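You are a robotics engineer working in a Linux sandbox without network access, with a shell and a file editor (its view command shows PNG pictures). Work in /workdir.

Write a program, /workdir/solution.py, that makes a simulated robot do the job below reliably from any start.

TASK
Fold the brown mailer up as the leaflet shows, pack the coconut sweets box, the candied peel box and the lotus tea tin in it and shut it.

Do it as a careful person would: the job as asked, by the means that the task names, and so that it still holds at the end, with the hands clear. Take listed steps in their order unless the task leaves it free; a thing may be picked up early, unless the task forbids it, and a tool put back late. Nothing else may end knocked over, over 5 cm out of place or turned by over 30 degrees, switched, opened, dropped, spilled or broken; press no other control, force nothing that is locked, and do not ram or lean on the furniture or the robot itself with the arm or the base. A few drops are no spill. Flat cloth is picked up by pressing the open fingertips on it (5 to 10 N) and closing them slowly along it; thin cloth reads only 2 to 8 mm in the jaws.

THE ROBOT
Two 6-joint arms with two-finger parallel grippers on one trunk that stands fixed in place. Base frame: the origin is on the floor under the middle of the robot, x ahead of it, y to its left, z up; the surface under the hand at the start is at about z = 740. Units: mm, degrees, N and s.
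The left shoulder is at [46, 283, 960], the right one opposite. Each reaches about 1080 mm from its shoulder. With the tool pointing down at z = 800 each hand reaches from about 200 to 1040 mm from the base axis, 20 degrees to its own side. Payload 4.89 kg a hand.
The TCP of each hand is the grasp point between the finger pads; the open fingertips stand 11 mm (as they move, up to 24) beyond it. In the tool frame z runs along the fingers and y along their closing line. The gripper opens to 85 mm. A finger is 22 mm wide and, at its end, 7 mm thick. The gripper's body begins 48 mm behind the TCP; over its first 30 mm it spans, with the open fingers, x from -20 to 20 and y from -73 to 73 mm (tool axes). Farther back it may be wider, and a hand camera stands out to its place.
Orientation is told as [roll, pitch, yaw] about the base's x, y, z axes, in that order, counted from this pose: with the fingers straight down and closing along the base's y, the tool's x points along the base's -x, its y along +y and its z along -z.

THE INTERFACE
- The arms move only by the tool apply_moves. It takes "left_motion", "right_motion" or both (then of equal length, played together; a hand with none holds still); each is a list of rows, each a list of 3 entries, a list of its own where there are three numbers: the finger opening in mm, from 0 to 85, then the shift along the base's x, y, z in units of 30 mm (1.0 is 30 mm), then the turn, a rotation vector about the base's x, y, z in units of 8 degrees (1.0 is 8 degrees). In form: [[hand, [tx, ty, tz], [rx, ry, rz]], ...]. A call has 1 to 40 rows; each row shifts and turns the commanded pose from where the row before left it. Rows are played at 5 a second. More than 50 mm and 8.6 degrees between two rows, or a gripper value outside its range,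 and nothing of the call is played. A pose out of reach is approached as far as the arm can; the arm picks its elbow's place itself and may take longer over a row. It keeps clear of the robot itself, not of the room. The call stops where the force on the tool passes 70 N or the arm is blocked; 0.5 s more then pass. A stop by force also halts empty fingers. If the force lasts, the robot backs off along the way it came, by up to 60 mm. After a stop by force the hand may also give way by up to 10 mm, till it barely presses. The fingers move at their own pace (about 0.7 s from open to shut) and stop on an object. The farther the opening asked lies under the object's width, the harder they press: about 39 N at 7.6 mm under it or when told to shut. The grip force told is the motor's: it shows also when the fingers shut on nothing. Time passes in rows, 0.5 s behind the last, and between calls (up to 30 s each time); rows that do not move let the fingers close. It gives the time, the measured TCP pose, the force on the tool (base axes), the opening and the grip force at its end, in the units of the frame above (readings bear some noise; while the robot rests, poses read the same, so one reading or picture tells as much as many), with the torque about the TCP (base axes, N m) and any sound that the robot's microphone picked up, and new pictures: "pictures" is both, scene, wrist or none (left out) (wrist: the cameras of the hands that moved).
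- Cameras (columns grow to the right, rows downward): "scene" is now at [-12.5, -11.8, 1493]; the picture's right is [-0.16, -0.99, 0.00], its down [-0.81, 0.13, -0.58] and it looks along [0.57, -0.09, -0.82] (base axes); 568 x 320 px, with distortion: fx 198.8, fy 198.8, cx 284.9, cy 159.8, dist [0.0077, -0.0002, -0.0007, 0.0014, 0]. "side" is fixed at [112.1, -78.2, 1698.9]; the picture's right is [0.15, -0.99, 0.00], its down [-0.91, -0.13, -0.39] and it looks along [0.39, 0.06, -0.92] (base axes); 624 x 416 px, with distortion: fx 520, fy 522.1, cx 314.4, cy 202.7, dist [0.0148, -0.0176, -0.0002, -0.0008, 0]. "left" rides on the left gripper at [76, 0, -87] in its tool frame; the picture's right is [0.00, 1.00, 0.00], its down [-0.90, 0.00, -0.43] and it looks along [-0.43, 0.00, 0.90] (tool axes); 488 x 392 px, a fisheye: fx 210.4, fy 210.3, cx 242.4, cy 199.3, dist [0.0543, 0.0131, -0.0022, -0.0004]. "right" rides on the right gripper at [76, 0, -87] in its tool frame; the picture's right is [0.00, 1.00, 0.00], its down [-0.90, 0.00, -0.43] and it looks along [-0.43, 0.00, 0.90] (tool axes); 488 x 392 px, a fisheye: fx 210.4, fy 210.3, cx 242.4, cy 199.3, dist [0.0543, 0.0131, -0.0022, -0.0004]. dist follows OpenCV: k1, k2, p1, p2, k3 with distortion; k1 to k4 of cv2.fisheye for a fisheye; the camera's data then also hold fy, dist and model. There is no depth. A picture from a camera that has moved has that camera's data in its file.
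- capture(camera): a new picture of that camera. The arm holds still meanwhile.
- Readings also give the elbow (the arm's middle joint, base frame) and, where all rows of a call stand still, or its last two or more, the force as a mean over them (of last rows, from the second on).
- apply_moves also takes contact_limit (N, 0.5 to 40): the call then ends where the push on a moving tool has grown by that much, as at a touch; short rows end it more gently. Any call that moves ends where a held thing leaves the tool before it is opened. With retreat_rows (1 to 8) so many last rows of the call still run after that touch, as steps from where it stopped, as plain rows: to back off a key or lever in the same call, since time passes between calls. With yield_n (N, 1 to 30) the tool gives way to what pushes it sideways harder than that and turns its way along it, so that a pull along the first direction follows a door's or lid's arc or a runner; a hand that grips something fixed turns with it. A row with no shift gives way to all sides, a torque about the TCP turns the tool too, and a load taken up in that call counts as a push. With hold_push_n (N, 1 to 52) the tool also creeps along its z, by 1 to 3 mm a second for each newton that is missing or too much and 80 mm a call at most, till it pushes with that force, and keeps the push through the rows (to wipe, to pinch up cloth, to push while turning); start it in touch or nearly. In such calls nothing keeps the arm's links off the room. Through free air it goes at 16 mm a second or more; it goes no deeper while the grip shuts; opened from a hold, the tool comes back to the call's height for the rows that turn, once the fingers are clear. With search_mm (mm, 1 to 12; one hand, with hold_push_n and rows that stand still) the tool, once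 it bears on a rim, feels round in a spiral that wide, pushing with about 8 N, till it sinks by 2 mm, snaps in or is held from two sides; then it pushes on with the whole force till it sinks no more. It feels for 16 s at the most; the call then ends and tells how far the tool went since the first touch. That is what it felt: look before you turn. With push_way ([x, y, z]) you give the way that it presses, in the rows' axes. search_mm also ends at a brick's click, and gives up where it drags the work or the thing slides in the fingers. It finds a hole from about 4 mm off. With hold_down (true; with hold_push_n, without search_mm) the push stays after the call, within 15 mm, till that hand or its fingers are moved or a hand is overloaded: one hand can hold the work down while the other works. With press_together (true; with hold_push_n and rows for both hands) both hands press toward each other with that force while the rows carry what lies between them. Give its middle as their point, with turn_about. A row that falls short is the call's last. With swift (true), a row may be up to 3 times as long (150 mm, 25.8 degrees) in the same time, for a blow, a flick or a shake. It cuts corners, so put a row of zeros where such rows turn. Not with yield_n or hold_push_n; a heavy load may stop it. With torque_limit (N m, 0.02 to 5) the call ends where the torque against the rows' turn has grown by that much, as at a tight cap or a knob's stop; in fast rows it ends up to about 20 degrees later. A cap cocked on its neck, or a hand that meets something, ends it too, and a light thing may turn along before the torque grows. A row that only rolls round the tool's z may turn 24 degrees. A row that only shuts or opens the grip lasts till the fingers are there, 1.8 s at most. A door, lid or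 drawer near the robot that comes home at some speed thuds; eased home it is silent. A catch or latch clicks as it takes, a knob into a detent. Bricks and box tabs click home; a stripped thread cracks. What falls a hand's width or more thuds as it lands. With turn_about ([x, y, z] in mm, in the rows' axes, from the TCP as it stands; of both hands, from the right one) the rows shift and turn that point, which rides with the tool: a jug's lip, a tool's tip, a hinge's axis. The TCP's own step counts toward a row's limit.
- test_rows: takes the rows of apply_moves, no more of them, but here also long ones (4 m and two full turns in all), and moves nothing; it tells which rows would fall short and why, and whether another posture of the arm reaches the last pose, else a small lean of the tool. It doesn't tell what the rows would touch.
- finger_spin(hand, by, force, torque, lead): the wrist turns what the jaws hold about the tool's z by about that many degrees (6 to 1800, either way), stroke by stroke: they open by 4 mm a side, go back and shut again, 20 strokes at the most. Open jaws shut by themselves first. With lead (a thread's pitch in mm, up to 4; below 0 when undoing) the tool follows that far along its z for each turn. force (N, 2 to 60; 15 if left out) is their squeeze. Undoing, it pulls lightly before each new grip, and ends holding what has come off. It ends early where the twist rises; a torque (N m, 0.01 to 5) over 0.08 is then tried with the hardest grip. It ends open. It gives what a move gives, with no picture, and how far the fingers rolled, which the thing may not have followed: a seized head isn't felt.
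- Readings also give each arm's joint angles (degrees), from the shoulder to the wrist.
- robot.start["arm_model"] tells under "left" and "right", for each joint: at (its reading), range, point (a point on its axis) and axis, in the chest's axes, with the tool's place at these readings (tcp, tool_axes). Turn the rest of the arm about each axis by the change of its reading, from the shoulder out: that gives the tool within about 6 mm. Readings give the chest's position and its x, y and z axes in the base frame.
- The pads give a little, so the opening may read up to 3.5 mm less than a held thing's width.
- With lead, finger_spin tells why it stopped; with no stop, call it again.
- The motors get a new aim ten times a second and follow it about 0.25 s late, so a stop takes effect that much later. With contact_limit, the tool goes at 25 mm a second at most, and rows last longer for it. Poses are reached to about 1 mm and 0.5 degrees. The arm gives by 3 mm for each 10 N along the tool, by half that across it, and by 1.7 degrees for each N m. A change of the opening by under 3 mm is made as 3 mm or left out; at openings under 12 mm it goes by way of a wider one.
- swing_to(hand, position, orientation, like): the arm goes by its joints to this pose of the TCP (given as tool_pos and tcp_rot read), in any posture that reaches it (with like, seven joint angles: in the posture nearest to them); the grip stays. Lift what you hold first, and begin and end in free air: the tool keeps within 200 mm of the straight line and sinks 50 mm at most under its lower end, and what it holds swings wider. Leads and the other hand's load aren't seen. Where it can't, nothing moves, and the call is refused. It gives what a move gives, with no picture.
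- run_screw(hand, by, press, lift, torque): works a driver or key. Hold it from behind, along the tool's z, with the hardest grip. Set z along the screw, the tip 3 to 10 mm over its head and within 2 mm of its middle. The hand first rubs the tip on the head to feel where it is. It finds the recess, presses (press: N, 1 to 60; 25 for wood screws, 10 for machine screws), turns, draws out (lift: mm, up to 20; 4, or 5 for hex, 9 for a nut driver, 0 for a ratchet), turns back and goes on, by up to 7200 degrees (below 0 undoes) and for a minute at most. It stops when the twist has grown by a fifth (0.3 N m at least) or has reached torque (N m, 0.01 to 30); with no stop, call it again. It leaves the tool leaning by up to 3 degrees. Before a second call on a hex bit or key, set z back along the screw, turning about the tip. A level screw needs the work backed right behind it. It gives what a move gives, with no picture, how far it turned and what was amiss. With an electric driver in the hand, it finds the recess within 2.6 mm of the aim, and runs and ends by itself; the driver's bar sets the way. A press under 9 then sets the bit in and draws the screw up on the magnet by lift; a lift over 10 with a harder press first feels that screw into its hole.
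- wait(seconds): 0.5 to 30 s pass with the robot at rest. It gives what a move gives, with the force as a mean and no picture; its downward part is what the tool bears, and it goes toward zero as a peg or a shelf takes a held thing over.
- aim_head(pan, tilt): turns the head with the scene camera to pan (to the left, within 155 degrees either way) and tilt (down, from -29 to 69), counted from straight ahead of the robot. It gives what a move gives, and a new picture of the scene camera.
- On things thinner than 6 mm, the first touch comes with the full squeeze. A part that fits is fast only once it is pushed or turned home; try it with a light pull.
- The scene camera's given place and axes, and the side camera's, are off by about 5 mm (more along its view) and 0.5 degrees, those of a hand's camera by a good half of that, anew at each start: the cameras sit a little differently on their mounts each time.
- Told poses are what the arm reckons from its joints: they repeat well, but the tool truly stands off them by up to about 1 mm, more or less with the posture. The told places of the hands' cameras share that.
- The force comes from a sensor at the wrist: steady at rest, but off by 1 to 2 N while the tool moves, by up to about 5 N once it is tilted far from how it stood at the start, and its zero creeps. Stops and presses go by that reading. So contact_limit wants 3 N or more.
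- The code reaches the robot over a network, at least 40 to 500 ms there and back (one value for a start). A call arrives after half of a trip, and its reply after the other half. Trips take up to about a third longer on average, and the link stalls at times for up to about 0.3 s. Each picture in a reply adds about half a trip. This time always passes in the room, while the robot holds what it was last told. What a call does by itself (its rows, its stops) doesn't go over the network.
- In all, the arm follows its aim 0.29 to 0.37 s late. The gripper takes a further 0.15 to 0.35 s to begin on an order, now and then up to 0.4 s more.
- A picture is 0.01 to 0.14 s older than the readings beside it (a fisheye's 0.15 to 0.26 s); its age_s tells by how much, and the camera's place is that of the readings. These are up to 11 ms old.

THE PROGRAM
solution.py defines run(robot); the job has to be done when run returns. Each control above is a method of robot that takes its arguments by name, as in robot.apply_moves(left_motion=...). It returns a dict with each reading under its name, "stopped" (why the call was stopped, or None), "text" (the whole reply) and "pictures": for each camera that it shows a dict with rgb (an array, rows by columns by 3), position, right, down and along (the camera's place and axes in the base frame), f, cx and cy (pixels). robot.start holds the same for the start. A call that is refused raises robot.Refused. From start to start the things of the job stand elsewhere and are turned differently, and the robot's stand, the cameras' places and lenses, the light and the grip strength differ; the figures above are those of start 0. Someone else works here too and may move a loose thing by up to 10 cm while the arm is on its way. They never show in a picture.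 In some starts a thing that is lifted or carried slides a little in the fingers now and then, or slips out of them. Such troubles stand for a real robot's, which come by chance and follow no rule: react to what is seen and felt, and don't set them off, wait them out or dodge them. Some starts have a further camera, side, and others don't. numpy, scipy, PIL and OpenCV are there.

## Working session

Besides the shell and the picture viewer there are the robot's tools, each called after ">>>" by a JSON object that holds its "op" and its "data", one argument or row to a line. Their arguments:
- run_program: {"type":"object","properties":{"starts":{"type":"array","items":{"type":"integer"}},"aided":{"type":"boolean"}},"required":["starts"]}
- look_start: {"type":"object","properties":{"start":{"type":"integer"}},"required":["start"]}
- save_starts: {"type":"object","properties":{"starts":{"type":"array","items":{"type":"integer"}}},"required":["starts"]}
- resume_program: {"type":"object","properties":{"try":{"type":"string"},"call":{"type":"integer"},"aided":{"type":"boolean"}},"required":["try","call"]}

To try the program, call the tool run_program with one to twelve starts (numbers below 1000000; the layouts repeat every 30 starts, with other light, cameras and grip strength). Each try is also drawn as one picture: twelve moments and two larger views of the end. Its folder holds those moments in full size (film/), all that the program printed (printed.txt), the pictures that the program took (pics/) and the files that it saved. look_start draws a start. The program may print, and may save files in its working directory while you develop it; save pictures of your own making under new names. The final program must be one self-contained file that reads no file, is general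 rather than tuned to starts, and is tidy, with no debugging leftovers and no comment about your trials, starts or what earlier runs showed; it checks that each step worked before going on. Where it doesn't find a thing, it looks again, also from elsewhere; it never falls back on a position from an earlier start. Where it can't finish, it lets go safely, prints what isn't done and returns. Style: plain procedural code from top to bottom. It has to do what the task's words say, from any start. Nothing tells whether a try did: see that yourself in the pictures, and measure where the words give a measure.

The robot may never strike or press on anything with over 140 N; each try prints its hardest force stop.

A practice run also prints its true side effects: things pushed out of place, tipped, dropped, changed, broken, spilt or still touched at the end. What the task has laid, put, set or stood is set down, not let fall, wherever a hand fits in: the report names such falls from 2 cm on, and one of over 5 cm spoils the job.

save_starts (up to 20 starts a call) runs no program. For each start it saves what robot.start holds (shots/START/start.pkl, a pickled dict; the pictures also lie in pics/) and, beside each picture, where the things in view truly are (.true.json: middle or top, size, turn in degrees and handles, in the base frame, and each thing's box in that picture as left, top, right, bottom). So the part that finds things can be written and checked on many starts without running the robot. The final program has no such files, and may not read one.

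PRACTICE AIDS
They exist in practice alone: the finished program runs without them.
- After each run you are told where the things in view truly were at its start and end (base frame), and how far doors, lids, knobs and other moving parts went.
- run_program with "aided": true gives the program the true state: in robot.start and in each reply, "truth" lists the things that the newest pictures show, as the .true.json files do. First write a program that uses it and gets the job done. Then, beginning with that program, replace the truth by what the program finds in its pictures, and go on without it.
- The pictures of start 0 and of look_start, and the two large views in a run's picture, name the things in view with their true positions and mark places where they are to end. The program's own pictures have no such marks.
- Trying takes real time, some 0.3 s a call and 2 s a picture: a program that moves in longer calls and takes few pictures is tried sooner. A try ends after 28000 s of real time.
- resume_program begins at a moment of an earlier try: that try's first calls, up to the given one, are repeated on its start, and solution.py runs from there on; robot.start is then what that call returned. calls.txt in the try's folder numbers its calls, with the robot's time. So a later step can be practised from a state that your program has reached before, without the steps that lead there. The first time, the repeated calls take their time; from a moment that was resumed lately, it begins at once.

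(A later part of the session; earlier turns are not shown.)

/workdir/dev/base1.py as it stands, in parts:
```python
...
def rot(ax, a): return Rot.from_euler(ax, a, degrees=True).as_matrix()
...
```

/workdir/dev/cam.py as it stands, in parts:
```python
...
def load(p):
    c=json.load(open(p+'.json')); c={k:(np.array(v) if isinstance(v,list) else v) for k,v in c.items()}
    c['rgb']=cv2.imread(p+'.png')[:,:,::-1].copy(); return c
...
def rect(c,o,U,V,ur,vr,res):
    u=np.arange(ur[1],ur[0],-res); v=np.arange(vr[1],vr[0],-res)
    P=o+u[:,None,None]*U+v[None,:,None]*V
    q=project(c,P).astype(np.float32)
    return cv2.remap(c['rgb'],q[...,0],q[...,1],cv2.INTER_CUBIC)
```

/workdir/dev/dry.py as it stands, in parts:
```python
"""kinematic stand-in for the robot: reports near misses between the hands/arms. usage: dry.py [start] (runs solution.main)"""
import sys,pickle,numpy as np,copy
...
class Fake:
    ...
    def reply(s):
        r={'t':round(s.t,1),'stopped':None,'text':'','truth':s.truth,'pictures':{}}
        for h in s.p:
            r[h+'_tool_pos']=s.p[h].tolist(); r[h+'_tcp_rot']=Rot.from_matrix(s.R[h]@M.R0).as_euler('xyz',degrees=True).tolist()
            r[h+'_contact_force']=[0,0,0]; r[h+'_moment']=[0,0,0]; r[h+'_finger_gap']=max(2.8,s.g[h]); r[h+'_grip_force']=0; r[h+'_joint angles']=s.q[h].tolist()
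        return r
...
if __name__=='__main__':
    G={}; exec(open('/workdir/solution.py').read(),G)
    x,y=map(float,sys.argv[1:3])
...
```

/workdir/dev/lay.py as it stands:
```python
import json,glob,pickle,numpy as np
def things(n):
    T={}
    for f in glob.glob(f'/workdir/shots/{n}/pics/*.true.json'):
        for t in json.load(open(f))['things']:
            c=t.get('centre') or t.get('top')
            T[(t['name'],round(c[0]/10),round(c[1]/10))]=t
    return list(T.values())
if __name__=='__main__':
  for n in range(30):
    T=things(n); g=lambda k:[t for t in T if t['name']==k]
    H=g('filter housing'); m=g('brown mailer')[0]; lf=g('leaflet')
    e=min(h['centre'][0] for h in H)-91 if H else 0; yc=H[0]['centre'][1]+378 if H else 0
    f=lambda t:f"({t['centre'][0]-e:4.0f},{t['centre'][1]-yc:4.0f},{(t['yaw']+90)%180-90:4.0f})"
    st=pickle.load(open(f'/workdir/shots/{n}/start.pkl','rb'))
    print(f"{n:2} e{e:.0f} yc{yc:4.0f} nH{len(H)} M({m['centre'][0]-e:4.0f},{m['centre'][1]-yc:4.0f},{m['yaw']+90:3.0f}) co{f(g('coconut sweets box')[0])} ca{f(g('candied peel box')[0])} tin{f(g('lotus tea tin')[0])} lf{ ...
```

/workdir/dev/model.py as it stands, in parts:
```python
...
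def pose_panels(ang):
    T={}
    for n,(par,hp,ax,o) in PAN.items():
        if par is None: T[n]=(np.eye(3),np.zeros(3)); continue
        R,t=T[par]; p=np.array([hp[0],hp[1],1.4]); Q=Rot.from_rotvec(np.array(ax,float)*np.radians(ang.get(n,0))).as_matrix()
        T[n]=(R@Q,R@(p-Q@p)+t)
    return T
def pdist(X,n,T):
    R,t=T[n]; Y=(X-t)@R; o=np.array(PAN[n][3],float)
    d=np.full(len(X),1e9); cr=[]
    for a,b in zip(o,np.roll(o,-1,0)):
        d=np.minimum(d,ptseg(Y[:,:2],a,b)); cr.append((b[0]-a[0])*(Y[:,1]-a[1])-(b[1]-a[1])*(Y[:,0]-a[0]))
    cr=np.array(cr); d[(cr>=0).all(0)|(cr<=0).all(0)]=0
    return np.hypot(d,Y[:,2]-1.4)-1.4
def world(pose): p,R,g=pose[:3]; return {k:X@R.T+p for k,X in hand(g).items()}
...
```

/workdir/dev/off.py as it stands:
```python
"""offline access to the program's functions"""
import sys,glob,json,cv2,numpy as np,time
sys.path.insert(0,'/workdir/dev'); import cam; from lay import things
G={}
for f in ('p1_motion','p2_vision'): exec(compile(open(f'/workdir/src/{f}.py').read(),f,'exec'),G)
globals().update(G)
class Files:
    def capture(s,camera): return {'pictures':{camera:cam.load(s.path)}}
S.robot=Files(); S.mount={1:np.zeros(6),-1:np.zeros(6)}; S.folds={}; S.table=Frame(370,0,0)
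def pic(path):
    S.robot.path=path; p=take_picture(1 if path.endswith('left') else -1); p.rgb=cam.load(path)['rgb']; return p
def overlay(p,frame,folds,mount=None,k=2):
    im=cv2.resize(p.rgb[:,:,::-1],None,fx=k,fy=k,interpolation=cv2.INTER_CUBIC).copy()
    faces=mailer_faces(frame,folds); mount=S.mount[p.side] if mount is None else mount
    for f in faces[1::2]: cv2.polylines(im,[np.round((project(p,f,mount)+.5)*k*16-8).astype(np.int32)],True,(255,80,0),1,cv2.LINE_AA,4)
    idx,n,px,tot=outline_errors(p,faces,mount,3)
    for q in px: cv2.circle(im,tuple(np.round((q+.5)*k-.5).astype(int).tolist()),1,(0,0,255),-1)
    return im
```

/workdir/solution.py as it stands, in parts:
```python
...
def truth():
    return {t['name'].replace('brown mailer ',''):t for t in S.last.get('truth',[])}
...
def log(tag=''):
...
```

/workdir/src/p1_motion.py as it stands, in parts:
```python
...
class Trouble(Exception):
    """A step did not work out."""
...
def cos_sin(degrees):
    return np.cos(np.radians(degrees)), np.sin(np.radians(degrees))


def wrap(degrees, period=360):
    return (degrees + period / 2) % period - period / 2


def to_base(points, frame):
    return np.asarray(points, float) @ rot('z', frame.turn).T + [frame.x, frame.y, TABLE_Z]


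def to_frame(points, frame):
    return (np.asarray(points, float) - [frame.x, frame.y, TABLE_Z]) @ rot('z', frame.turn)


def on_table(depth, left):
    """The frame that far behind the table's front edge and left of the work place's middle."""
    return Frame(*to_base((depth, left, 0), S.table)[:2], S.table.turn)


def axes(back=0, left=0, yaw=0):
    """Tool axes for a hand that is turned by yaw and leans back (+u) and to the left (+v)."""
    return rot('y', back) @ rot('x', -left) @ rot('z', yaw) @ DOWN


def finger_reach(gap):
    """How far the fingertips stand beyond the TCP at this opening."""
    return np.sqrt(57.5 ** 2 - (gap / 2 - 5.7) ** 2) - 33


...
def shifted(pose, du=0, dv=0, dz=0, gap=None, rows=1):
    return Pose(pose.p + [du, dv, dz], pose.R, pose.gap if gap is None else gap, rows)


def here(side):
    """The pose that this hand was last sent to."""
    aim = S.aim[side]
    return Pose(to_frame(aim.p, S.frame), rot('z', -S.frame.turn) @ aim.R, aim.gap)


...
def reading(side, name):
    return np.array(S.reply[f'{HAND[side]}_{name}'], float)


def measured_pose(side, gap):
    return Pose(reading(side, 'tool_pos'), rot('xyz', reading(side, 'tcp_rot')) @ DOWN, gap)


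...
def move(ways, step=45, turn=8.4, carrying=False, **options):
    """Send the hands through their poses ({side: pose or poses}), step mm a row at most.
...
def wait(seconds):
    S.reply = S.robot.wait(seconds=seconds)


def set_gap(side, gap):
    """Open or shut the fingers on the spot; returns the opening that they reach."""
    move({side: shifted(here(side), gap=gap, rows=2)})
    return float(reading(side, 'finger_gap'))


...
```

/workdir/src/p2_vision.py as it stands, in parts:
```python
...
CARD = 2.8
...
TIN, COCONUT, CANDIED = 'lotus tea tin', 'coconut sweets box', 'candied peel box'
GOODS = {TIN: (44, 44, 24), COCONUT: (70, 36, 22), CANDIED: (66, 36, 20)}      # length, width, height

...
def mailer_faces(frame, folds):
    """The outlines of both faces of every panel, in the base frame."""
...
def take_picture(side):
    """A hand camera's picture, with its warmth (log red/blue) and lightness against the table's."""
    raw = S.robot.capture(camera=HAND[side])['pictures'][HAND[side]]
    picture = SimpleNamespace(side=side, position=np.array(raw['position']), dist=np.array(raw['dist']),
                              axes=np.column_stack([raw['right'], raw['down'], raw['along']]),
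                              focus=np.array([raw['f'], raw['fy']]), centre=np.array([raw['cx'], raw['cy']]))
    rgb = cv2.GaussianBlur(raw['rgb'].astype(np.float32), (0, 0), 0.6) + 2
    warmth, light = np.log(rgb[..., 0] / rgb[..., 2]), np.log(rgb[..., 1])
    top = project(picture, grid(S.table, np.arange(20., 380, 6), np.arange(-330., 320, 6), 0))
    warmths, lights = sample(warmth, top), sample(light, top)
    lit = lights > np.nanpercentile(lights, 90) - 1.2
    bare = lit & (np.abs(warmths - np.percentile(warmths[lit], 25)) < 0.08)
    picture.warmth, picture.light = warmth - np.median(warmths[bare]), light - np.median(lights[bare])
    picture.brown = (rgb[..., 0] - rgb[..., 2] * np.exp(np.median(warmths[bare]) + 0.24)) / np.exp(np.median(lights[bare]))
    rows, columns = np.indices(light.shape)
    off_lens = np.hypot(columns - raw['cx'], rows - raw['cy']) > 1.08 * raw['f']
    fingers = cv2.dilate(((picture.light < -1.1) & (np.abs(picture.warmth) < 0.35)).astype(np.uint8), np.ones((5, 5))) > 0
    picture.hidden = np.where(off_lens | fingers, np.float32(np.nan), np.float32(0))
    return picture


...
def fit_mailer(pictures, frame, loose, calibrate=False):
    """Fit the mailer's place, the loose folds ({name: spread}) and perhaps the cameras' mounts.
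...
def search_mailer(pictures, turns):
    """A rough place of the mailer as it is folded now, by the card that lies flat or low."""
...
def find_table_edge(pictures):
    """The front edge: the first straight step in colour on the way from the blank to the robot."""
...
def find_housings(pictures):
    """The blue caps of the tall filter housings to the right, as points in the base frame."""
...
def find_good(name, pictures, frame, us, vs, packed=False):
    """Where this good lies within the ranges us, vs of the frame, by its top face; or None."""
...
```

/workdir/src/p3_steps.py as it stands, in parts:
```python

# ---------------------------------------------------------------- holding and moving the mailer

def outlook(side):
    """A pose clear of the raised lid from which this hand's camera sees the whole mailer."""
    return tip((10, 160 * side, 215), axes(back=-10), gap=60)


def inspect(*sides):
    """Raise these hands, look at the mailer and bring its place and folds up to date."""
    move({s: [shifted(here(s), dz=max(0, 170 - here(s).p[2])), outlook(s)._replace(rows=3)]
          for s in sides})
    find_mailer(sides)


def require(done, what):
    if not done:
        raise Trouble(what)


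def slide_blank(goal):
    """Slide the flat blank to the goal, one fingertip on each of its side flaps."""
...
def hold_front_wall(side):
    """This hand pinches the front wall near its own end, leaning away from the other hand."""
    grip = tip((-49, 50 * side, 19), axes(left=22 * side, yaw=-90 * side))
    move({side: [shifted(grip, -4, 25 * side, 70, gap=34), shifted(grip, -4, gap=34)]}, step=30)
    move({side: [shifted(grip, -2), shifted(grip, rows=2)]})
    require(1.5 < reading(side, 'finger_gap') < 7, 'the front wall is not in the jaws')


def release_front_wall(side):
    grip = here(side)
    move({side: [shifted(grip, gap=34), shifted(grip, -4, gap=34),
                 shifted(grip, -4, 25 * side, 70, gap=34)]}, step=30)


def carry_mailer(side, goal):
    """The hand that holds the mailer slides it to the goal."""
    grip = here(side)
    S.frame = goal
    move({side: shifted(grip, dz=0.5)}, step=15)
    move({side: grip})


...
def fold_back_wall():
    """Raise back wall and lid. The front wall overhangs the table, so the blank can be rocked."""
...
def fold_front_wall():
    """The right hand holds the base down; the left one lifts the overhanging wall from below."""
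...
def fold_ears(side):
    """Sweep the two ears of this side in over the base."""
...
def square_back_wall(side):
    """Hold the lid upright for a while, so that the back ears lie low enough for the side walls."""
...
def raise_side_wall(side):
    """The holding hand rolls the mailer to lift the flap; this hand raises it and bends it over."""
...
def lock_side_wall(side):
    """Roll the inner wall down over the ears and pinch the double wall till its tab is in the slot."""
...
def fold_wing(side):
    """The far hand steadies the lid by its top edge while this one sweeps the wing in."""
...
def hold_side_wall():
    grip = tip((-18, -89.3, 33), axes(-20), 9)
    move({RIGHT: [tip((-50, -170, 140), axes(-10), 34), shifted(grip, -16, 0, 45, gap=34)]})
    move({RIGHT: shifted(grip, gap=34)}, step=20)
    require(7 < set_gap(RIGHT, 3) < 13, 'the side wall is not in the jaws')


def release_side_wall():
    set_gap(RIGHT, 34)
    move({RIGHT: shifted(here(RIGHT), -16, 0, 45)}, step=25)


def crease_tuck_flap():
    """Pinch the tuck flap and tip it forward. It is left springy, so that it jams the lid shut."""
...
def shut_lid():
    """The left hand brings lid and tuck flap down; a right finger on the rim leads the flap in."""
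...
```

```bash
cd /workdir && python3 - <<'E'
s=open('src/p2_vision.py').read()
s=s.replace("centre=np.array([raw['cx'], raw['cy']]))","centre=np.array([raw['cx'], raw['cy']]) - 0.5)")
s+='''

# ---------------------------------------------------------------- looking

def survey():
    """Find blank, table edge, housings and goods, and learn how the hand cameras sit."""
    S.frame = Frame(0, 0, 0)
    for x in (640, 540, 740):
        move({s: [shifted(here(s), dz=max(0, 270 - here(s).p[2])), tip((x, 150 * s, 290), axes(), 85, rows=3)]
              for s in HAND})
        pictures = look(*HAND)
        blank, _, _, share = fit_mailer(pictures, search_mailer(pictures, range(-48, 49, 4)), {})
        if share > 0.6:
            break
    require(share > 0.6, 'the blank was not found')
    for _ in range(3):
        S.frame, pictures = blank._replace(turn=0), []
        for u, v, z, yaw in ((150, 150, 270, 0), (60, 120, 240, -90), (60, 150, 240, 0)):
            move({s: tip((u, v * s, z), axes(yaw=yaw * s), 85) for s in HAND})
            pictures += look(*HAND)
        blank, _, S.mount, share = fit_mailer(pictures, search_mailer(pictures[-2:], range(-48, 49, 4)), {}, True)
        if share > 0.85:
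            break
    require(share > 0.6, 'the blank was not found')
    S.frame = blank
    S.table = find_table_edge(pictures)
    S.housings = find_housings(pictures)
    if S.housings:
        S.table = on_table(0, np.median(to_frame(S.housings, S.table)[:, 1]) + 378)
    for name in GOODS:
        S.goods[name] = find_good(name, pictures, S.table, *WORK_PLACE) or search_table(name)
        require(S.goods[name], f'the {name} was not found')


def look(*sides):
    wait(0.5)
    return [take_picture(s) for s in sides]


def find_mailer(sides):
    """Bring the mailer's frame and its open folds up to date from these hands' cameras."""
    pictures = look(*sides)
    loose = {name: 6 for name in ('back', 'front') if 0 < S.folds.get(name, 0) != 90}
    if S.folds.get('back'):
        loose.update({'lid': 6, 'tuck': 10, ('wing', LEFT): 12, ('wing', RIGHT): 12})
    frame, folds, _, share = fit_mailer(pictures, S.frame, loose)
    if share < 0.6:
        turns = S.frame.turn - S.table.turn + np.arange(-40, 41, 4)
        frame, folds, _, share = max((frame, folds, _, share), fit_mailer(pictures, search_mailer(pictures, turns), loose),
                                     key=lambda fit: fit[3])
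    S.share = share
    require(share > 0.4, 'the mailer does not look as it should')
    S.frame, S.seen = frame, folds
'''
s=s.replace("GOODS = {TIN","WORK_PLACE = (10, 410), (-350, 330)      # depth behind the table's edge, and left of its middle\nGOODS = {TIN")
open('src/p2_vision.py','w').write(s)
E
cat > src/p4_goods.py <<'E'


# ---------------------------------------------------------------- handling the goods

Grasp = namedtuple('Grasp', 'side place turn lean along width')
# the grip for packing (lean, shift along the good) and where it is set down and pushed to (u, v, v)
PACKING = {TIN: (20, 0, 20, -26, -51), COCONUT: (10, 0, 3, 30, 54), CANDIED: (10, -16, 3, -5, -5)}


def grasp_pose(grasp, place, turn, z, gap, rows=1):
    """The hand's pose with the grasped good's middle at this place and its underside at z."""
    heading = rot('z', turn - S.frame.turn)
    point = to_frame((place.x, place.y, TABLE_Z + z + 3.5 + 11 * abs(cos_sin(grasp.lean)[1])), S.frame)
    pose = tip(point + heading @ [grasp.along, 0, 0], heading @ axes(-grasp.lean), grasp.width)
    return pose._replace(gap=gap, rows=rows)


def hand_points(pose):
    """Points on the outside of fingers, knuckles, body and camera, in the base frame."""
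    half, reach = pose.gap / 2, finger_reach(pose.gap)
    fingers = [(x, y * s, z) for s in HAND for width, y, z in (
        (11, half, reach), (11, half + 8, reach), (8, half + 15, reach - 12), (11, half + 21, reach - 26),
        (14, half + 31, reach - 48), (18, 52 + half / 2, -50), (18, 66 + 0.4 * half, -68)) for x in (-width, 0, width)]
    body = [(x, y, z) for y in (-22, 22) for x, z in ((-56, -85), (-56, -120), (62, -94), (81, -85), (100, -113))]
    return to_base(np.array(fingers + body) @ pose.R.T + pose.p, S.frame)


def distance_to_block(points, frame, low, high):
    local = to_frame(points, frame)
    return np.linalg.norm(np.maximum(0, np.maximum(low - local, local - high)), axis=1).min()


def clearance(points, but):
    """How far these points stay from all that stands on the table, but for one good."""
    blocks = [(S.table, (-100, 352, 0), (500, 600, 100)), (S.table, (383, -235, 0), (600, 235, 20)),
              (S.table, (420, -235, 0), (600, 235, 90))]
    blocks += [(Frame(*cap[:2], S.table.turn), (-27, -29, 0), (27, 29, 136)) for cap in S.housings]
    for name, place in S.goods.items():
        if name != but and name not in S.packed:
            size = np.array(GOODS[name])
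            blocks.append((place, size * [-0.5, -0.5, 0], size * [0.5, 0.5, 1]))
    if S.folds.get('back'):
        blocks += [(S.frame, (-52, -95, 0), (52, 95, 57)), (S.frame, (44, -128, 54), (58, 128, 200))]
    return min(distance_to_block(points, *block) for block in blocks)


def plan_grasp(name, packing):
    """The plainest grasp with room for the hand, and that room. For packing the grip is given."""
    place, (length, width, _) = S.goods[name], GOODS[name]
    side = LEFT if to_frame((place.x, place.y, 0), S.table)[1] > 0 else RIGHT
    if name == TIN:
        ways = [(turn, width) for turn in range(-135, 136, 15)]
    else:
        ways = [(wrap(place.turn + k), length if k % 180 else width) for k in range(0, 360, 180 if packing else 90)]
    grips = [PACKING[name][:2]] if packing else [(lean, 0) for lean in (0, -12, 12, -24, 24)]
    grasps = [Grasp(side, place, turn, lean, along, across)
              for turn, across in ways if abs(turn) <= 140 for lean, along in grips]
    rooms = [clearance(np.vstack([hand_points(grasp_pose(g, place, g.turn, z, min(g.width + 20, 85)))
                                  for z in (0, 20, 40)]), name) for g in grasps]
    best = np.argmax([min(room, 14) - abs(g.turn) / 60 - abs(g.lean) / 12 - 4 * (g.width > width)
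                      for g, room in zip(grasps, rooms)])
    return grasps[best], rooms[best]


def rise(side, z):
    move({side: shifted(here(side), dz=max(0, z - here(side).p[2]))})


def search_table(name):
    """Look over the whole work place for a good, from several sides."""
    for depth, left in ((290, 200), (170, 230), (400, 150)):
        for side in HAND:
            rise(side, 250)
        move({s: tip(to_frame(to_base((depth, left * s, 260), S.table), S.frame), axes(), 85) for s in HAND})
        found = find_good(name, look(*HAND), S.table, *WORK_PLACE)
        if found:
            return found


def pick_up(name, packing):
    """Look at the good from above, grasp it and lift it. Gives the grasp, or None if it got away."""
    for _ in range(5):
        grasp, room = plan_grasp(name, packing)
        if packing and room < 4:
            return None
        side, opening = grasp.side, min(grasp.width + 20, 85)
        rise(side, 170)
        move({side: grasp_pose(grasp, grasp.place, grasp.turn, 150, opening)})
        found = find_good(name, look(side), grasp.place, (-70, 70), (-70, 70))
        S.goods[name] = found or search_table(name)
        require(S.goods[name], f'the {name} was not found')
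        turned = 0 if name == TIN else wrap(S.goods[name].turn - grasp.place.turn, 180)
        if found and np.hypot(found.x - grasp.place.x, found.y - grasp.place.y) < 6 and abs(turned) < 8:
            break
    else:
        return None
    grasp = grasp._replace(place=found, turn=grasp.turn + turned)
    move({side: grasp_pose(grasp, found, grasp.turn, 32, opening)}, step=35)
    if move({side: grasp_pose(grasp, found, grasp.turn, 0, opening)}, step=5, contact_limit=6):
        if abs(set_gap(side, 0) - grasp.width) < 5:
            if move({side: grasp_pose(grasp, found, grasp.turn, 34, 0)}, step=15, carrying=True):
                return grasp
    set_gap(side, opening)
    return None


def holding(grasp):
    return abs(reading(grasp.side, 'finger_gap') - grasp.width) < 6


def set_down(grasp, place, turn, floor, slack):
    """Lower the good till it touches the floor and open. False if it meets something higher up."""
    side = grasp.side
    touching = grasp_pose(grasp, place, turn, floor, 0)
    move({side: shifted(touching, dz=-2)}, step=4, carrying=True, contact_limit=4)
    if holding(grasp) and here(side).p[2] - touching.p[2] > 14:
        return False
    set_gap(side, min(grasp.width + slack, 85))
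    return True


def in_the_way(place):
    """Does a good at this place lie where flaps or fingers will sweep?"""
    depth, left = to_frame((place.x, place.y, 0), S.table)[:2]
    return depth < 250 or -195 < left < 175


def parking_place(name):
    """A free place out of the way, off the blank and near the good."""
    blank = np.vstack(mailer_faces(S.frame, S.folds)) if not S.folds else np.zeros((1, 3))
    now = S.goods[name]

    def merit(place):
        grasp = Grasp(LEFT, place, S.table.turn, *PACKING[name][:2], GOODS[name][1])
        size = np.array(GOODS[name]) / 2
        corners = to_base([(a * size[0], b * size[1], 10) for a in (-1, 0, 1) for b in (-1, 0, 1)], place)
        points = np.vstack([hand_points(grasp_pose(grasp, place, grasp.turn, 0, grasp.width + 20)), corners])
        room = min(clearance(points, name), distance_to_block(blank, place, -size, size))
        return min(room, 20) - np.hypot(place.x - now.x, place.y - now.y) / 40

    return max((on_table(depth, left) for depth in range(260, 361, 10)
                for left in (*range(-265, -204, 15), *range(190, 266, 15))), key=merit)


def move_aside(name):
    """Lay a good, lengthwise to the robot, where it is out of the way and easy to take."""
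    for _ in range(6):
        grasp = pick_up(name, packing=False)
        if not grasp:
            continue
        side, goal = grasp.side, parking_place(name)
        turn = goal.turn + (0 if grasp.width == GOODS[name][1] else -90 * side)
        turn = grasp.turn if name == TIN and abs(grasp.turn) < 30 else turn
        depth, left = to_frame((grasp.place.x, grasp.place.y, 0), S.table)[:2]
        inward = on_table(min(depth, 330), np.clip(left, -235, 250))
        if move({side: [grasp_pose(grasp, inward, grasp.turn, 34, 0), grasp_pose(grasp, goal, turn, 34, 0),
                        grasp_pose(grasp, goal, turn, 14, 0)]}, step=25, carrying=True) and holding(grasp):
            set_down(grasp, goal, turn, 0, 16)
            S.goods[name] = goal
        set_gap(side, min(grasp.width + 16, 85))
        rise(side, 170)
        S.goods[name] = find_good(name, look(side), S.goods[name], (-70, 70), (-70, 70)) or search_table(name)
        require(S.goods[name], f'the {name} was not found')
        if np.hypot(S.goods[name].x - goal.x, S.goods[name].y - goal.y) < 15:
            return
    raise Trouble(f'the {name} could not be moved aside')


def look_inside(side):
    """From above the lid: where in the mailer's frame each good lies in it (u, v, turn)."""
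    rise(side, 170)
    move({side: [outlook(side), tip((45, 0, 235), axes(), 60)]})
    pictures, inside = look(side), {}
    for name in GOODS:
        found = find_good(name, pictures, S.frame, (-50, 51), (-87, 88), packed=True)
        if found:
            inside[name] = (*to_frame((found.x, found.y, 0), S.frame)[:2], found.turn - S.frame.turn)
    move({side: outlook(side)})
    return inside


def nudge(side, name, u, v, goal):
    """Push a good along the mailer's floor towards a side wall with the shut fingers."""
    way, R = np.sign(goal - v), axes(-PACKING[name][0])
    reach = way * (GOODS[name][1] / 2 + 7.5)
    start = v - reach - 8 * way
    move({side: [tip((u - 10, start, 85), R), tip((u, start, 62), R, rows=3), tip((u, start, 34), R)]}, step=20)
    if move({side: tip((u, start, 15), R)}, step=5, contact_limit=5):
        move({side: [tip((u, goal - reach, 15), R), tip((u, goal - reach - 6 * way, 15), R)]}, step=6)
    move({side: [shifted(here(side), dz=50), tip((u - 20, start, 95), R)]}, step=25)


def pack(name):
    """Take a good from the table and lay it in its place in the mailer."""
    _, _, u, v, final_v = PACKING[name]
    for _ in range(8):
        if plan_grasp(name, packing=True)[1] < 4:
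            move_aside(name)
        grasp = pick_up(name, packing=True)
        if not grasp:
            continue
        side = grasp.side

        def at(u, v, z, turn=S.frame.turn, gap=0):
            return grasp_pose(grasp, Frame(*to_base((u, v, 0), S.frame)[:2], 0), turn, z, gap)

        lies = to_frame((grasp.place.x, grasp.place.y, 0), S.frame)
        if (move({side: [at(min(lies[0], 200), 240 * side, 40, grasp.turn), at(-20, 240 * side, 40), at(-15, 150 * side, 72),
                         at(u - 14, v, 72), at(u, v, 61), at(u, v, 30)]}, step=22, carrying=True) and holding(grasp)
                and set_down(grasp, Frame(*to_base((u, v, 0), S.frame)[:2], 0), S.frame.turn, CARD, 7)):
            move({side: [at(u, v, 56, gap=grasp.width + 7), at(u - 12, v, 82, gap=grasp.width + 7)]}, step=25)
            if final_v != v:
                nudge(side, name, u, v, final_v)
            move({side: tip((-30, 150 * side, 110), axes(-10), 60)})
        inside = look_inside(side)
        if name in inside:
            S.packed[name] = inside[name]
            return
        S.goods[name] = search_table(name)
        require(S.goods[name], f'the {name} was not found')
    raise Trouble(f'the {name} could not be packed')
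E
cat > src/p5_run.py <<'E'


# ---------------------------------------------------------------- the job

def clear_work_place():
    for name in GOODS:
        if in_the_way(S.goods[name]):
            move_aside(name)
    slide_blank(on_table(67, -20))


def fold_long_walls():
    fold_back_wall()
    inspect(LEFT, RIGHT)
    fold_front_wall()
    inspect(LEFT, RIGHT)


def fold_all_ears():
    hold_front_wall(LEFT)
    carry_mailer(LEFT, on_table(125, -20))
    inspect(RIGHT)
    fold_ears(RIGHT)
    inspect(RIGHT)
    release_front_wall(LEFT)
    move({LEFT: outlook(LEFT)})
    hold_front_wall(RIGHT)
    inspect(LEFT)
    fold_ears(LEFT)
    inspect(LEFT)


def fold_left_wall():
    raise_side_wall(LEFT)
    square_back_wall(LEFT)
    lock_side_wall(LEFT)
    inspect(LEFT)


def fold_right_wall():
    carry_mailer(RIGHT, on_table(125, 60))
    release_front_wall(RIGHT)
    inspect(LEFT, RIGHT)
    hold_front_wall(LEFT)
    inspect(RIGHT)
    raise_side_wall(RIGHT)
    lock_side_wall(RIGHT)
    inspect(RIGHT)
    carry_mailer(LEFT, on_table(max(125, 510 - S.table.x), 5))
    release_front_wall(LEFT)
    inspect(LEFT, RIGHT)


def pack_goods():
    for name in GOODS:
        pack(name)
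        inspect(LEFT, RIGHT)


def fold_wings():
    for side in HAND:
        fold_wing(side)
        inspect(LEFT, RIGHT)


def fold_tuck():
    hold_side_wall()
    crease_tuck_flap()
    release_side_wall()
    inspect(LEFT, RIGHT)


def shut():
    shut_lid()
    inspect(LEFT, RIGHT)


STAGES = [survey, clear_work_place, fold_long_walls, fold_all_ears, fold_left_wall, fold_right_wall, pack_goods,
          fold_wings, fold_tuck, shut]


def begin(robot):
    S.robot, S.reply = robot, robot.start
    S.aim = {s: measured_pose(s, min(85.0, float(reading(s, 'finger_gap')))) for s in HAND}
    S.mount = {s: np.zeros(6) for s in HAND}
    S.table, S.frame = Frame(370, 0, 0), Frame(0, 0, 0)
    S.folds, S.goods, S.packed, S.housings, S.clicked = {}, {}, {}, [], False


def run(robot):
    begin(robot)
    for stage in STAGES:
        stage()
E
cat > dev/dry2.py <<'E'
"""dry run of src/* with stubbed vision. usage: dry2.py edge yc [v]"""
import sys,numpy as np
sys.path.insert(0,'/workdir/dev'); import model as M; from dry import Fake
G={}
for f in ('p1_motion','p2_vision','p3_steps','p4_goods','p5_run'): exec(compile(open(f'/workdir/src/{f}.py').read(),f,'exec'),G)
S=G['S']; Frame=G['Frame']
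edge,yc=float(sys.argv[1]),float(sys.argv[2]); verbose=len(sys.argv)>3
import inspect as I
def where(): return '>'.join(f'{f.function}:{f.lineno}' for f in I.stack()[::-1] if f.filename[:2] in('p3','p4','p5') or f.function=='survey')[-70:]
KEY={'front':'FW','back':'BW','lid':'L','tuck':'TF','front ear':'FE','back ear':'BE','wing':'LW','outer':'OW','top':'WT','inner':'IW'}
low=[]
class F2(Fake):
    def apply_moves(s,**k):
        import io,contextlib
        rows={h:k[h+'_motion'] for h in s.p if k.get(h+'_motion')}
        p={h:s.p[h].copy() for h in rows}; R={h:s.R[h].copy() for h in rows}; out={}
        ang={(KEY[n] if isinstance(n,str) else 'RL'[n[1]>0]+KEY[n[0]]):a for n,a in S.folds.items()}; T=M.pose_panels(ang)
        for h in rows:
            for i,(g,t,r) in enumerate(rows[h]):
                p[h]=p[h]+30*np.array(t); R[h]=M.Rot.from_rotvec(8*np.array(r),degrees=True).as_matrix()@R[h]
                parts=M.world((p[h],R[h],g)); X=np.vstack(list(parts.values()))[::4]
                Y=G['to_frame'](X,S.table)
                if 'p4' not in [f.filename[:2] for f in I.stack(0)] and not S.packed: low.append(Y[Y[:,2]<32][::5,:2])
                if verbose and (np.linalg.norm(t)*30>21 or np.linalg.norm(r)*8>7):
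                    Y=G['to_frame'](X,S.frame)
                    if np.abs(Y).max(1).min()<260:
                        for n in M.PAN:
                            d=M.pdist(Y,n,T).min()
                            if d<5 and d<out.get(h[0]+'/'+n,(9,))[0]: out[h[0]+'/'+n]=(d,i+1)
        b=io.StringIO()
        with contextlib.redirect_stdout(b): r=Fake.apply_moves(s,**k)
        msg=b.getvalue().split('):')[-1].strip()+' '+' '.join(f'{k}={d:.0f}@{i}' for k,(d,i) in out.items())
        if msg.strip(): print(where(),f'[{len(next(iter(rows.values())))}]',msg)
        for h in s.p: r[h+'_contact_force']=[0,0,0]
        return r
r=F2(0); G['begin'](r)
tab=Frame(edge,yc,0)
for i,X in enumerate((91,196,301)): r.obst[f'H{i}']=(np.array([edge+X,yc-378,740.]),np.array([edge+X,yc-378,850.]),30)
for i,Y in enumerate(range(-200,201,50)): r.obst[f'leaf{i}']=(np.array([edge+385,yc+Y,740.]),np.array([edge+585,yc+Y,1005.]),3)
slid=[0]
def fm(sides): pass
G['find_mailer']=fm; G['require']=lambda *a:None; G['look']=lambda *a:[]; G['holding']=lambda g:True
G['press']=lambda t,f:G['move'](t)
G['find_good']=lambda name,*a,**k:S.goods[name]
_sg=G['set_gap']
def sg(side,gap):
    _sg(side,gap); f=I.stack(0)[1]
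    return f.frame.f_locals['grasp'].width if f.function=='pick_up' else 3
G['set_gap']=sg
def survey():
    S.table=tab; S.frame=Frame(edge+125,yc,0)
    for u, v, z, yaw in ((150, 150, 270, 0), (60, 120, 240, -90), (60, 150, 240, 0)):
        G['move']({s: G['tip']((u, v * s, z), G['axes'](yaw=yaw * s), 85) for s in (1,-1)})
    S.frame=Frame(edge+125,yc,15); S.housings=[np.array([edge+X,yc-378,874]) for X in (91,196,301)]
    S.goods={G['TIN']:Frame(edge+130,yc-273,0),G['COCONUT']:Frame(edge+139,yc+266,29),G['CANDIED']:Frame(edge+208,yc-287,49)}
G['STAGES'][0]=survey
for st in G['STAGES']: st()
print('t',r.t,'calls',r.n,{k[:4]:np.round(G['to_frame']((v.x,v.y,0),tab)[:2]).tolist() for k,v in S.goods.items()})
L=np.vstack(low)
print('low sweep',' '.join(f"{x}:{L[(L[:,0]>=x)&(L[:,0]<x+25),1].min():.0f}..{L[(L[:,0]>=x)&(L[:,0]<x+25),1].max():.0f}" for x in range(0,400,25) if ((L[:,0]>=x)&(L[:,0]<x+25)).any()))
E
time python3 dev/dry2.py 300 0 v
```

```text
clear_work_place:9>slide_blank:31 [2]  l/LOW=0@2 r/ROW=0@2
fold_long_walls:15>fold_front_wall:121 [5] l.stand=8@5 
fold_long_walls:15>fold_front_wall:122 [14] l.stand=9@1 
fold_all_ears:23>fold_ears:142 [17] r/H1=-16@13 
fold_all_ears:23>fold_ears:145 [14] r/H0=8@14 
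fold_all_ears:23>fold_ears:148 [15] r/H0=11@1 
fold_left_wall:34>raise_side_wall:205 [14] hands=13@14 
fold_right_wall:44>hold_front_wall:42 [14]  l/LFE=4@14 l/LWT=-1@14 l/LIW=-1@14
fold_right_wall:46>raise_side_wall:205 [14] hands=13@14 
pack_goods:56>pack:199>pick_up:99 [7] r/H2=11@7 
fold_tuck:68>crease_tuck_flap:274 [15] l.w2/table=58@15 
fold_tuck:68>crease_tuck_flap:275 [9] l.w2/table=50@9 
shut:74>shut_lid:305 [6] hands=14@6 
shut:74>shut_lid:306 [17] hands=11@1 
t 590.8000000000004 calls 249 {'lotu': [280.0, -235.0], 'coco': [260.0, 250.0], 'cand': [350.0, -265.0]}
low sweep 0:20..159 25:-170..159 50:-174..137 75:-176..155 100:-171..197 125:-167..196 150:-170..128 175:-170..130 200:-203..163 225:-180..140 250:-129..-91 275:-179..-76 300:-181..-85 325:-171..-123
real	0m34.454s
user	0m33.350s
sys	0m0.365s
```

```bash
cd /workdir && python3 - <<'E'
s=open('src/p4_goods.py').read()
a=s.index("def in_the_way(place):"); b=s.index("def move_aside(name):")
s=s[:a]+'''def room_from_folding(name, place):
    """How far a good at this place stays from where blank, flaps and fingers will sweep."""
    size = np.array(GOODS[name]) / 2
    corners = to_base([(a * size[0], b * size[1], 10) for a in (-1, 0, 1) for b in (-1, 0, 1)], place)
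    room = min(distance_to_block(corners, S.table, *block) for block in (
        ((0, -240, 0), (135, 200, 30)), ((60, -195, 0), (190, 275, 30)), ((0, -188, 0), (350, 150, 30))))
    for share in np.linspace(0, 1, 5):
        blank = Frame(*(np.array(S.frame) * (1 - share) + np.array(on_table(*AT_EDGE)) * share))
        room = min(room, distance_to_block(np.vstack(mailer_faces(blank, {})), place, -size, size))
    return room


def parking_place(name):
    """A free place near the good where it is out of the way and can be taken for packing."""
    now, size = S.goods[name], np.array(GOODS[name]) / 2

    def merit(place):
        grasp = Grasp(LEFT, place, place.turn, *PACKING[name][:2], GOODS[name][1])
        corners = to_base([(a * size[0], b * size[1], 10) for a in (-1, 0, 1) for b in (-1, 0, 1)], place)
        room = clearance(np.vstack([hand_points(grasp_pose(grasp, place, place.turn, 0, grasp.width + 20)), corners]), name)
        if not S.folds and room > 0:
            room = min(room, room_from_folding(name, place))
        return min(room, 18) - np.hypot(place.x - now.x, place.y - now.y) / 40

    return max((on_table(depth, left) for depth in range(190, 361, 17) for left in (-262, -245, -228, 200, 230, 260)),
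               key=merit)


'''+s[b:]
open('src/p4_goods.py','w').write(s)
s=open('src/p5_run.py').read()
s=s.replace("if in_the_way(S.goods[name]):","if room_from_folding(name, S.goods[name]) < 8:").replace("on_table(67, -20)","on_table(*AT_EDGE)")
s=s.replace("""    carry_mailer(LEFT, on_table(125, -20))
    inspect(RIGHT)""","""    carry_mailer(LEFT, on_table(125, 45))
    inspect(RIGHT)""").replace("""    hold_front_wall(RIGHT)
    inspect(LEFT)""","""    hold_front_wall(RIGHT)
    carry_mailer(RIGHT, on_table(125, -20))
    inspect(LEFT)""")
open('src/p5_run.py','w').write(s)
s=open('src/p3_steps.py').read()
s=s.replace("grip = tip((-49, 50 * side, 19)","grip = tip((-49, 49 * side, 22)")
s=s.replace("# ---------------------------------------------------------------- holding and moving the mailer\n","# ---------------------------------------------------------------- holding and moving the mailer\n\nAT_EDGE = 67, -20       # there the front wall of the flat blank overhangs the table\n\n")
open('src/p3_steps.py','w').write(s)
E
cat > dev/debug.py <<'E'


# ======================= development only
import sys, pickle, base64, traceback, inspect as _I
_D = SimpleNamespace(calls=0, truth={}, pics=0, rec=[])
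_KEY = {'front': 'FW', 'back': 'BW', 'lid': 'L', 'tuck': 'TF', 'front ear': 'FE', 'back ear': 'BE', 'wing': 'LW', 'outer': 'OW', 'top': 'WT', 'inner': 'IW'}
def _short(n): return _KEY[n] if isinstance(n, str) else 'RL'[n[1] > 0] + _KEY[n[0]]
def _where():
    skip = ('move', 'call', '_where', 'run', 'set_gap', 'wait', 'look', 'take_picture', '<listcomp>', '_wrapped', 'rise')
    out = []; f = sys._getframe()
    while f:
        if f.f_globals is globals() and f.f_code.co_name not in skip and f.f_code.co_name[0] != '_': out.append(f'{f.f_code.co_name}:{f.f_lineno}')
        f = f.f_back
    return '<'.join(out[:2])
def _angles(names=None):
    A = {''.join(w[0] for w in n.split()[2:]).upper(): t['now'] for n, t in _D.truth.items() if 'now' in t and 'mailer' in n}
    return {k: v for k, v in A.items() if not names or k in names}
def _tframe():
    t = _D.truth.get('brown mailer')
    return Frame(t['centre'][0], t['centre'][1], wrap(t['yaw'] + 90)) if t else None
def _state():
    t = _tframe(); s = ' '.join(f'{k}={v:.0f}' for k, v in sorted(_angles().items()) if abs(v) > 4)
    if t: s += f' box{np.round(to_frame((t.x, t.y, 0), S.frame)[:2]).astype(int).tolist()},{t.turn - S.frame.turn:.0f}'
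    return s.replace(', ', ',')
class _Proxy:
    def __init__(s, robot): s.robot = robot; s.start = robot.start; s.Refused = robot.Refused
    def __getattr__(s, name):
        def call(**k):
            r = getattr(s.robot, name)(**k); _D.calls += 1
            if r.get('truth'): _D.truth = {t['name']: t for t in r['truth']}
            if name == 'capture': _D.pics += 1; return r
            F = {h[0]: np.round(np.array(r[h + '_contact_force']) @ rot('z', S.frame.turn)).astype(int).tolist() for h in ('left', 'right')}
            notes = [l[:110] for l in r['text'].split('\n') if 'heard' in l or 'out of reach' in l]
            if r['stopped']: notes.append('STOP ' + r['stopped'][:75])
            line = f"{_D.calls} t{r['t']:.0f} {_where()} {F} g{r['left_finger_gap']},{r['right_finger_gap']} {_state()} {' '.join(notes)}".replace(', ', ',').replace("'", '')
            _D.full.write(line + '\n')
            if notes or max(np.linalg.norm(f) for f in F.values()) > 32: print('   ', line)
            return r
        return call
def _dump(): return pickle.dumps({k: _plain(v) for k, v in vars(S).items() if k not in ('robot', 'reply')})
def _plain(v):
    if isinstance(v, Frame): return ('F', *map(float, v))
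    if isinstance(v, Pose): return ('P', *v)
    if isinstance(v, dict): return {k: _plain(x) for k, x in v.items()}
    return v
def _rich(v):
    if isinstance(v, tuple) and v and isinstance(v[0], str) and v[0] in 'FP': return (Frame if v[0] == 'F' else Pose)(*v[1:])
    if isinstance(v, dict): return {k: _rich(x) for k, x in v.items()}
    return v
_fm, _fg = find_mailer, find_good
def find_mailer(sides, *a, **k):
    before, pre = S.frame, _dump()
    try: return _fm(sides, *a, **k)
    finally:
        t, A = _tframe(), _angles(); d = to_frame((S.frame.x, S.frame.y, 0), before)
        _D.rec.append(dict(kind='mailer', pics=list(range(_D.pics - len(sides), _D.pics)), state=pre, truth=_D.truth, where=_where()))
        seen = ' '.join(f"{_short(n)}={v:.0f}/{A.get(_short(n), np.nan):.0f}" for n, v in getattr(S, 'seen', {}).items() if v != S.folds.get(n, 0))
        print(f"  look {_D.calls} {_where().split('<')[-1]} sh{getattr(S, 'share', 0):.2f} moved({d[0]:.1f},{d[1]:.1f},{S.frame.turn - before.turn:.1f})"
              + (f" err({S.frame.x - t.x:.1f},{S.frame.y - t.y:.1f},{S.frame.turn - t.turn:.1f})" if t else '') + ' ' + seen.replace('/nan', ''))
def find_good(name, pictures, frame, us, vs, packed=False, **k):
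    r = _fg(name, pictures, frame, us, vs, packed, **k); t = _D.truth.get(name)
    _D.rec.append(dict(kind='good', name=name, pics=list(range(_D.pics - len(pictures), _D.pics)), state=_dump(), truth=_D.truth, args=(tuple(frame), us, vs, packed)))
    s = f"  {name[:4]} {_D.calls} {_where().split('<')[0]} sc{S.score:.2f}"
    if r: s += f" at{np.round(to_frame((r.x, r.y, 0), S.frame if packed else S.table)[:2]).astype(int).tolist()},{wrap(r.turn, 180):.0f}"
    if r and t: s += f" err({r.x - t['centre'][0]:.1f},{r.y - t['centre'][1]:.1f},{0 if name == TIN else wrap(r.turn - t['yaw'], 180):.0f}) z{t['centre'][2] - 740:.0f} tilt{t.get('tilt')}"
    if not r and t: s += f" MISSED true{np.round(to_frame(t['centre'], S.frame if packed else S.table)).astype(int).tolist()} tilt{t.get('tilt')}"
    if r or not packed or (t and np.abs(to_frame(t['centre'], S.frame)[:2]).max() < 90): print(s.replace(', ', ','))
    return r
def run(robot):
    sys.stdout = open('log.txt', 'w', buffering=1); _D.full = open('full.txt', 'w', buffering=1)
    try:
        begin(_Proxy(robot)); first = 0
        if _RESUME:
            first, _D.calls, blob = _RESUME
            vars(S).update({k: _rich(v) for k, v in pickle.loads(base64.b64decode(blob)).items()})
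        for i, stage in list(enumerate(STAGES))[first:_LAST + 1]:
            print(f'STAGE {i} {stage.__name__} call {_D.calls} t={S.reply.get("t")}')
            open(f'state{i}.txt', 'w').write(repr((i, _D.calls, base64.b64encode(_dump()).decode())))
            stage()
            if i == 0: print('  table', np.round(S.table, 1), 'blank', np.round(S.frame, 1), _tframe(), len(S.housings), {s: np.round(m, 1).tolist() for s, m in S.mount.items()})
        print('DONE', _state())
    except Exception:
        print('FAILED', _state()); print(''.join(traceback.format_exc().splitlines(True)[-7:]))
    pickle.dump(_D.rec, open('rec.pkl', 'wb'))
    sys.stdout.close(); sys.stdout = sys.__stdout__
E
cat > dev/mk.py <<'E'
"""mk.py [final] [from RUN STAGE] [to STAGE]"""
import sys,glob
a=sys.argv[1:]; s=''.join(open(f).read() for f in sorted(glob.glob('/workdir/src/p*.py')))
if 'final' not in a:
    res='None'
    if 'from' in a:
        i=a.index('from'); d=glob.glob(f'/workdir/runs/{a[i+1]}*')[0]; res=open(f'{d}/state{a[i+2]}.txt').read(); print('resume',d.split('/')[-1],'call',eval(res)[1])
    s+=open('/workdir/dev/debug.py').read()+f"_RESUME = {res}\n_LAST = {a[a.index('to')+1] if 'to' in a else 99}\n"
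compile(s,'solution','exec'); open('/workdir/solution.py','w').write(s)
E
for a in "300 -100" "300 100" "450 50" "400 -100"; do echo == $a; python3 dev/dry2.py $a; done 2>&1 | grep -v "hands=1[1-4]\|table=5"
```

```text
== 300 -100
fold_long_walls:15>fold_front_wall:124 [5] l.stand=8@5 
fold_long_walls:15>fold_front_wall:125 [14] l.stand=9@1 
t 561.6000000000004 calls 229 {'lotu': [130.0, -273.0], 'coco': [258.0, 230.0], 'cand': [208.0, -287.0]}
low sweep 0:19..159 25:-105..159 50:-167..137 75:-167..155 100:-160..197 125:-156..196 150:-146..128 175:-105..130 200:-138..163 225:-115..140 250:-129..-91 275:-179..-76 300:-181..-85 325:-171..-123
== 300 100
fold_long_walls:15>fold_front_wall:124 [5] l.stand=8@5 
fold_long_walls:15>fold_front_wall:125 [14] l.stand=9@1 
fold_all_ears:23>fold_ears:146 [23] r.w1/H0=-11@15 r.fore/H0=-9@15 
fold_all_ears:23>fold_ears:148 [14] r.w1/H0=-11@5 r.fore/H0=-9@5 
t 562.2000000000004 calls 229 {'lotu': [130.0, -273.0], 'coco': [258.0, 230.0], 'cand': [208.0, -287.0]}
low sweep 0:19..159 25:-105..159 50:-167..137 75:-167..155 100:-160..197 125:-156..196 150:-146..128 175:-105..130 200:-138..163 225:-115..140 250:-129..-91 275:-179..-76 300:-181..-85 325:-171..-123
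== 450 50
fold_all_ears:23>fold_ears:146 [23] r.fore/H0=18@15 r.w1/H0=15@15 
fold_all_ears:23>fold_ears:148 [14] r.fore/H0=18@5 r.w1/H0=15@5 
t 562.4000000000004 calls 229 {'lotu': [130.0, -273.0], 'coco': [258.0, 230.0], 'cand': [208.0, -287.0]}
low sweep 0:19..159 25:-105..159 50:-167..137 75:-167..155 100:-160..197 125:-156..196 150:-146..128 175:-105..130 200:-138..163 225:-115..140 250:-129..-91 275:-179..-76 300:-181..-85 325:-171..-123
== 400 -100
t 561.8000000000004 calls 229 {'lotu': [130.0, -273.0], 'coco': [258.0, 230.0], 'cand': [208.0, -287.0]}
low sweep 0:19..159 25:-105..159 50:-167..137 75:-167..155 100:-160..197 125:-156..196 150:-146..128 175:-105..130 200:-138..163 225:-115..140 250:-129..-91 275:-179..-76 300:-181..-85 325:-171..-123
```

```bash
cd /workdir && python3 - <<'E'
import sys; sys.path.insert(0,'dev'); import cam,cv2,numpy as np
from lay import things
ims=[]
for n in (0,1,5,9,10,17,25,28):
    T=things(n); H=[t for t in T if t['name']=='filter housing']; yc=H[0]['centre'][1]+378; e=max(h['centre'][0] for h in H)-301
    c=cam.load(f'shots/{n}/pics/000_left'); im=cam.rect(c,np.array([e,yc,740.]),np.array([1.,0,0]),np.array([0,1.,0]),(-30,420),(250,650),1.2)[:,:,::-1].copy()
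    for Y in (330,400,500): cv2.line(im,(int((650-Y)/1.2),0),(int((650-Y)/1.2),20),(0,0,255),1)
    ims.append(im); print(n,[(t['name'],[t['centre'][0]-e,t['centre'][1]-yc],t['size']) for t in T if t['centre'][1]-yc>330 and 'size' in t])
cv2.imwrite('v/a.png',np.vstack([np.hstack(ims[:4]),np.hstack(ims[4:])]))
E
```

```text
Traceback (most recent call last):
  File "<stdin>", line 8, in <module>
KeyError: 'centre'
```

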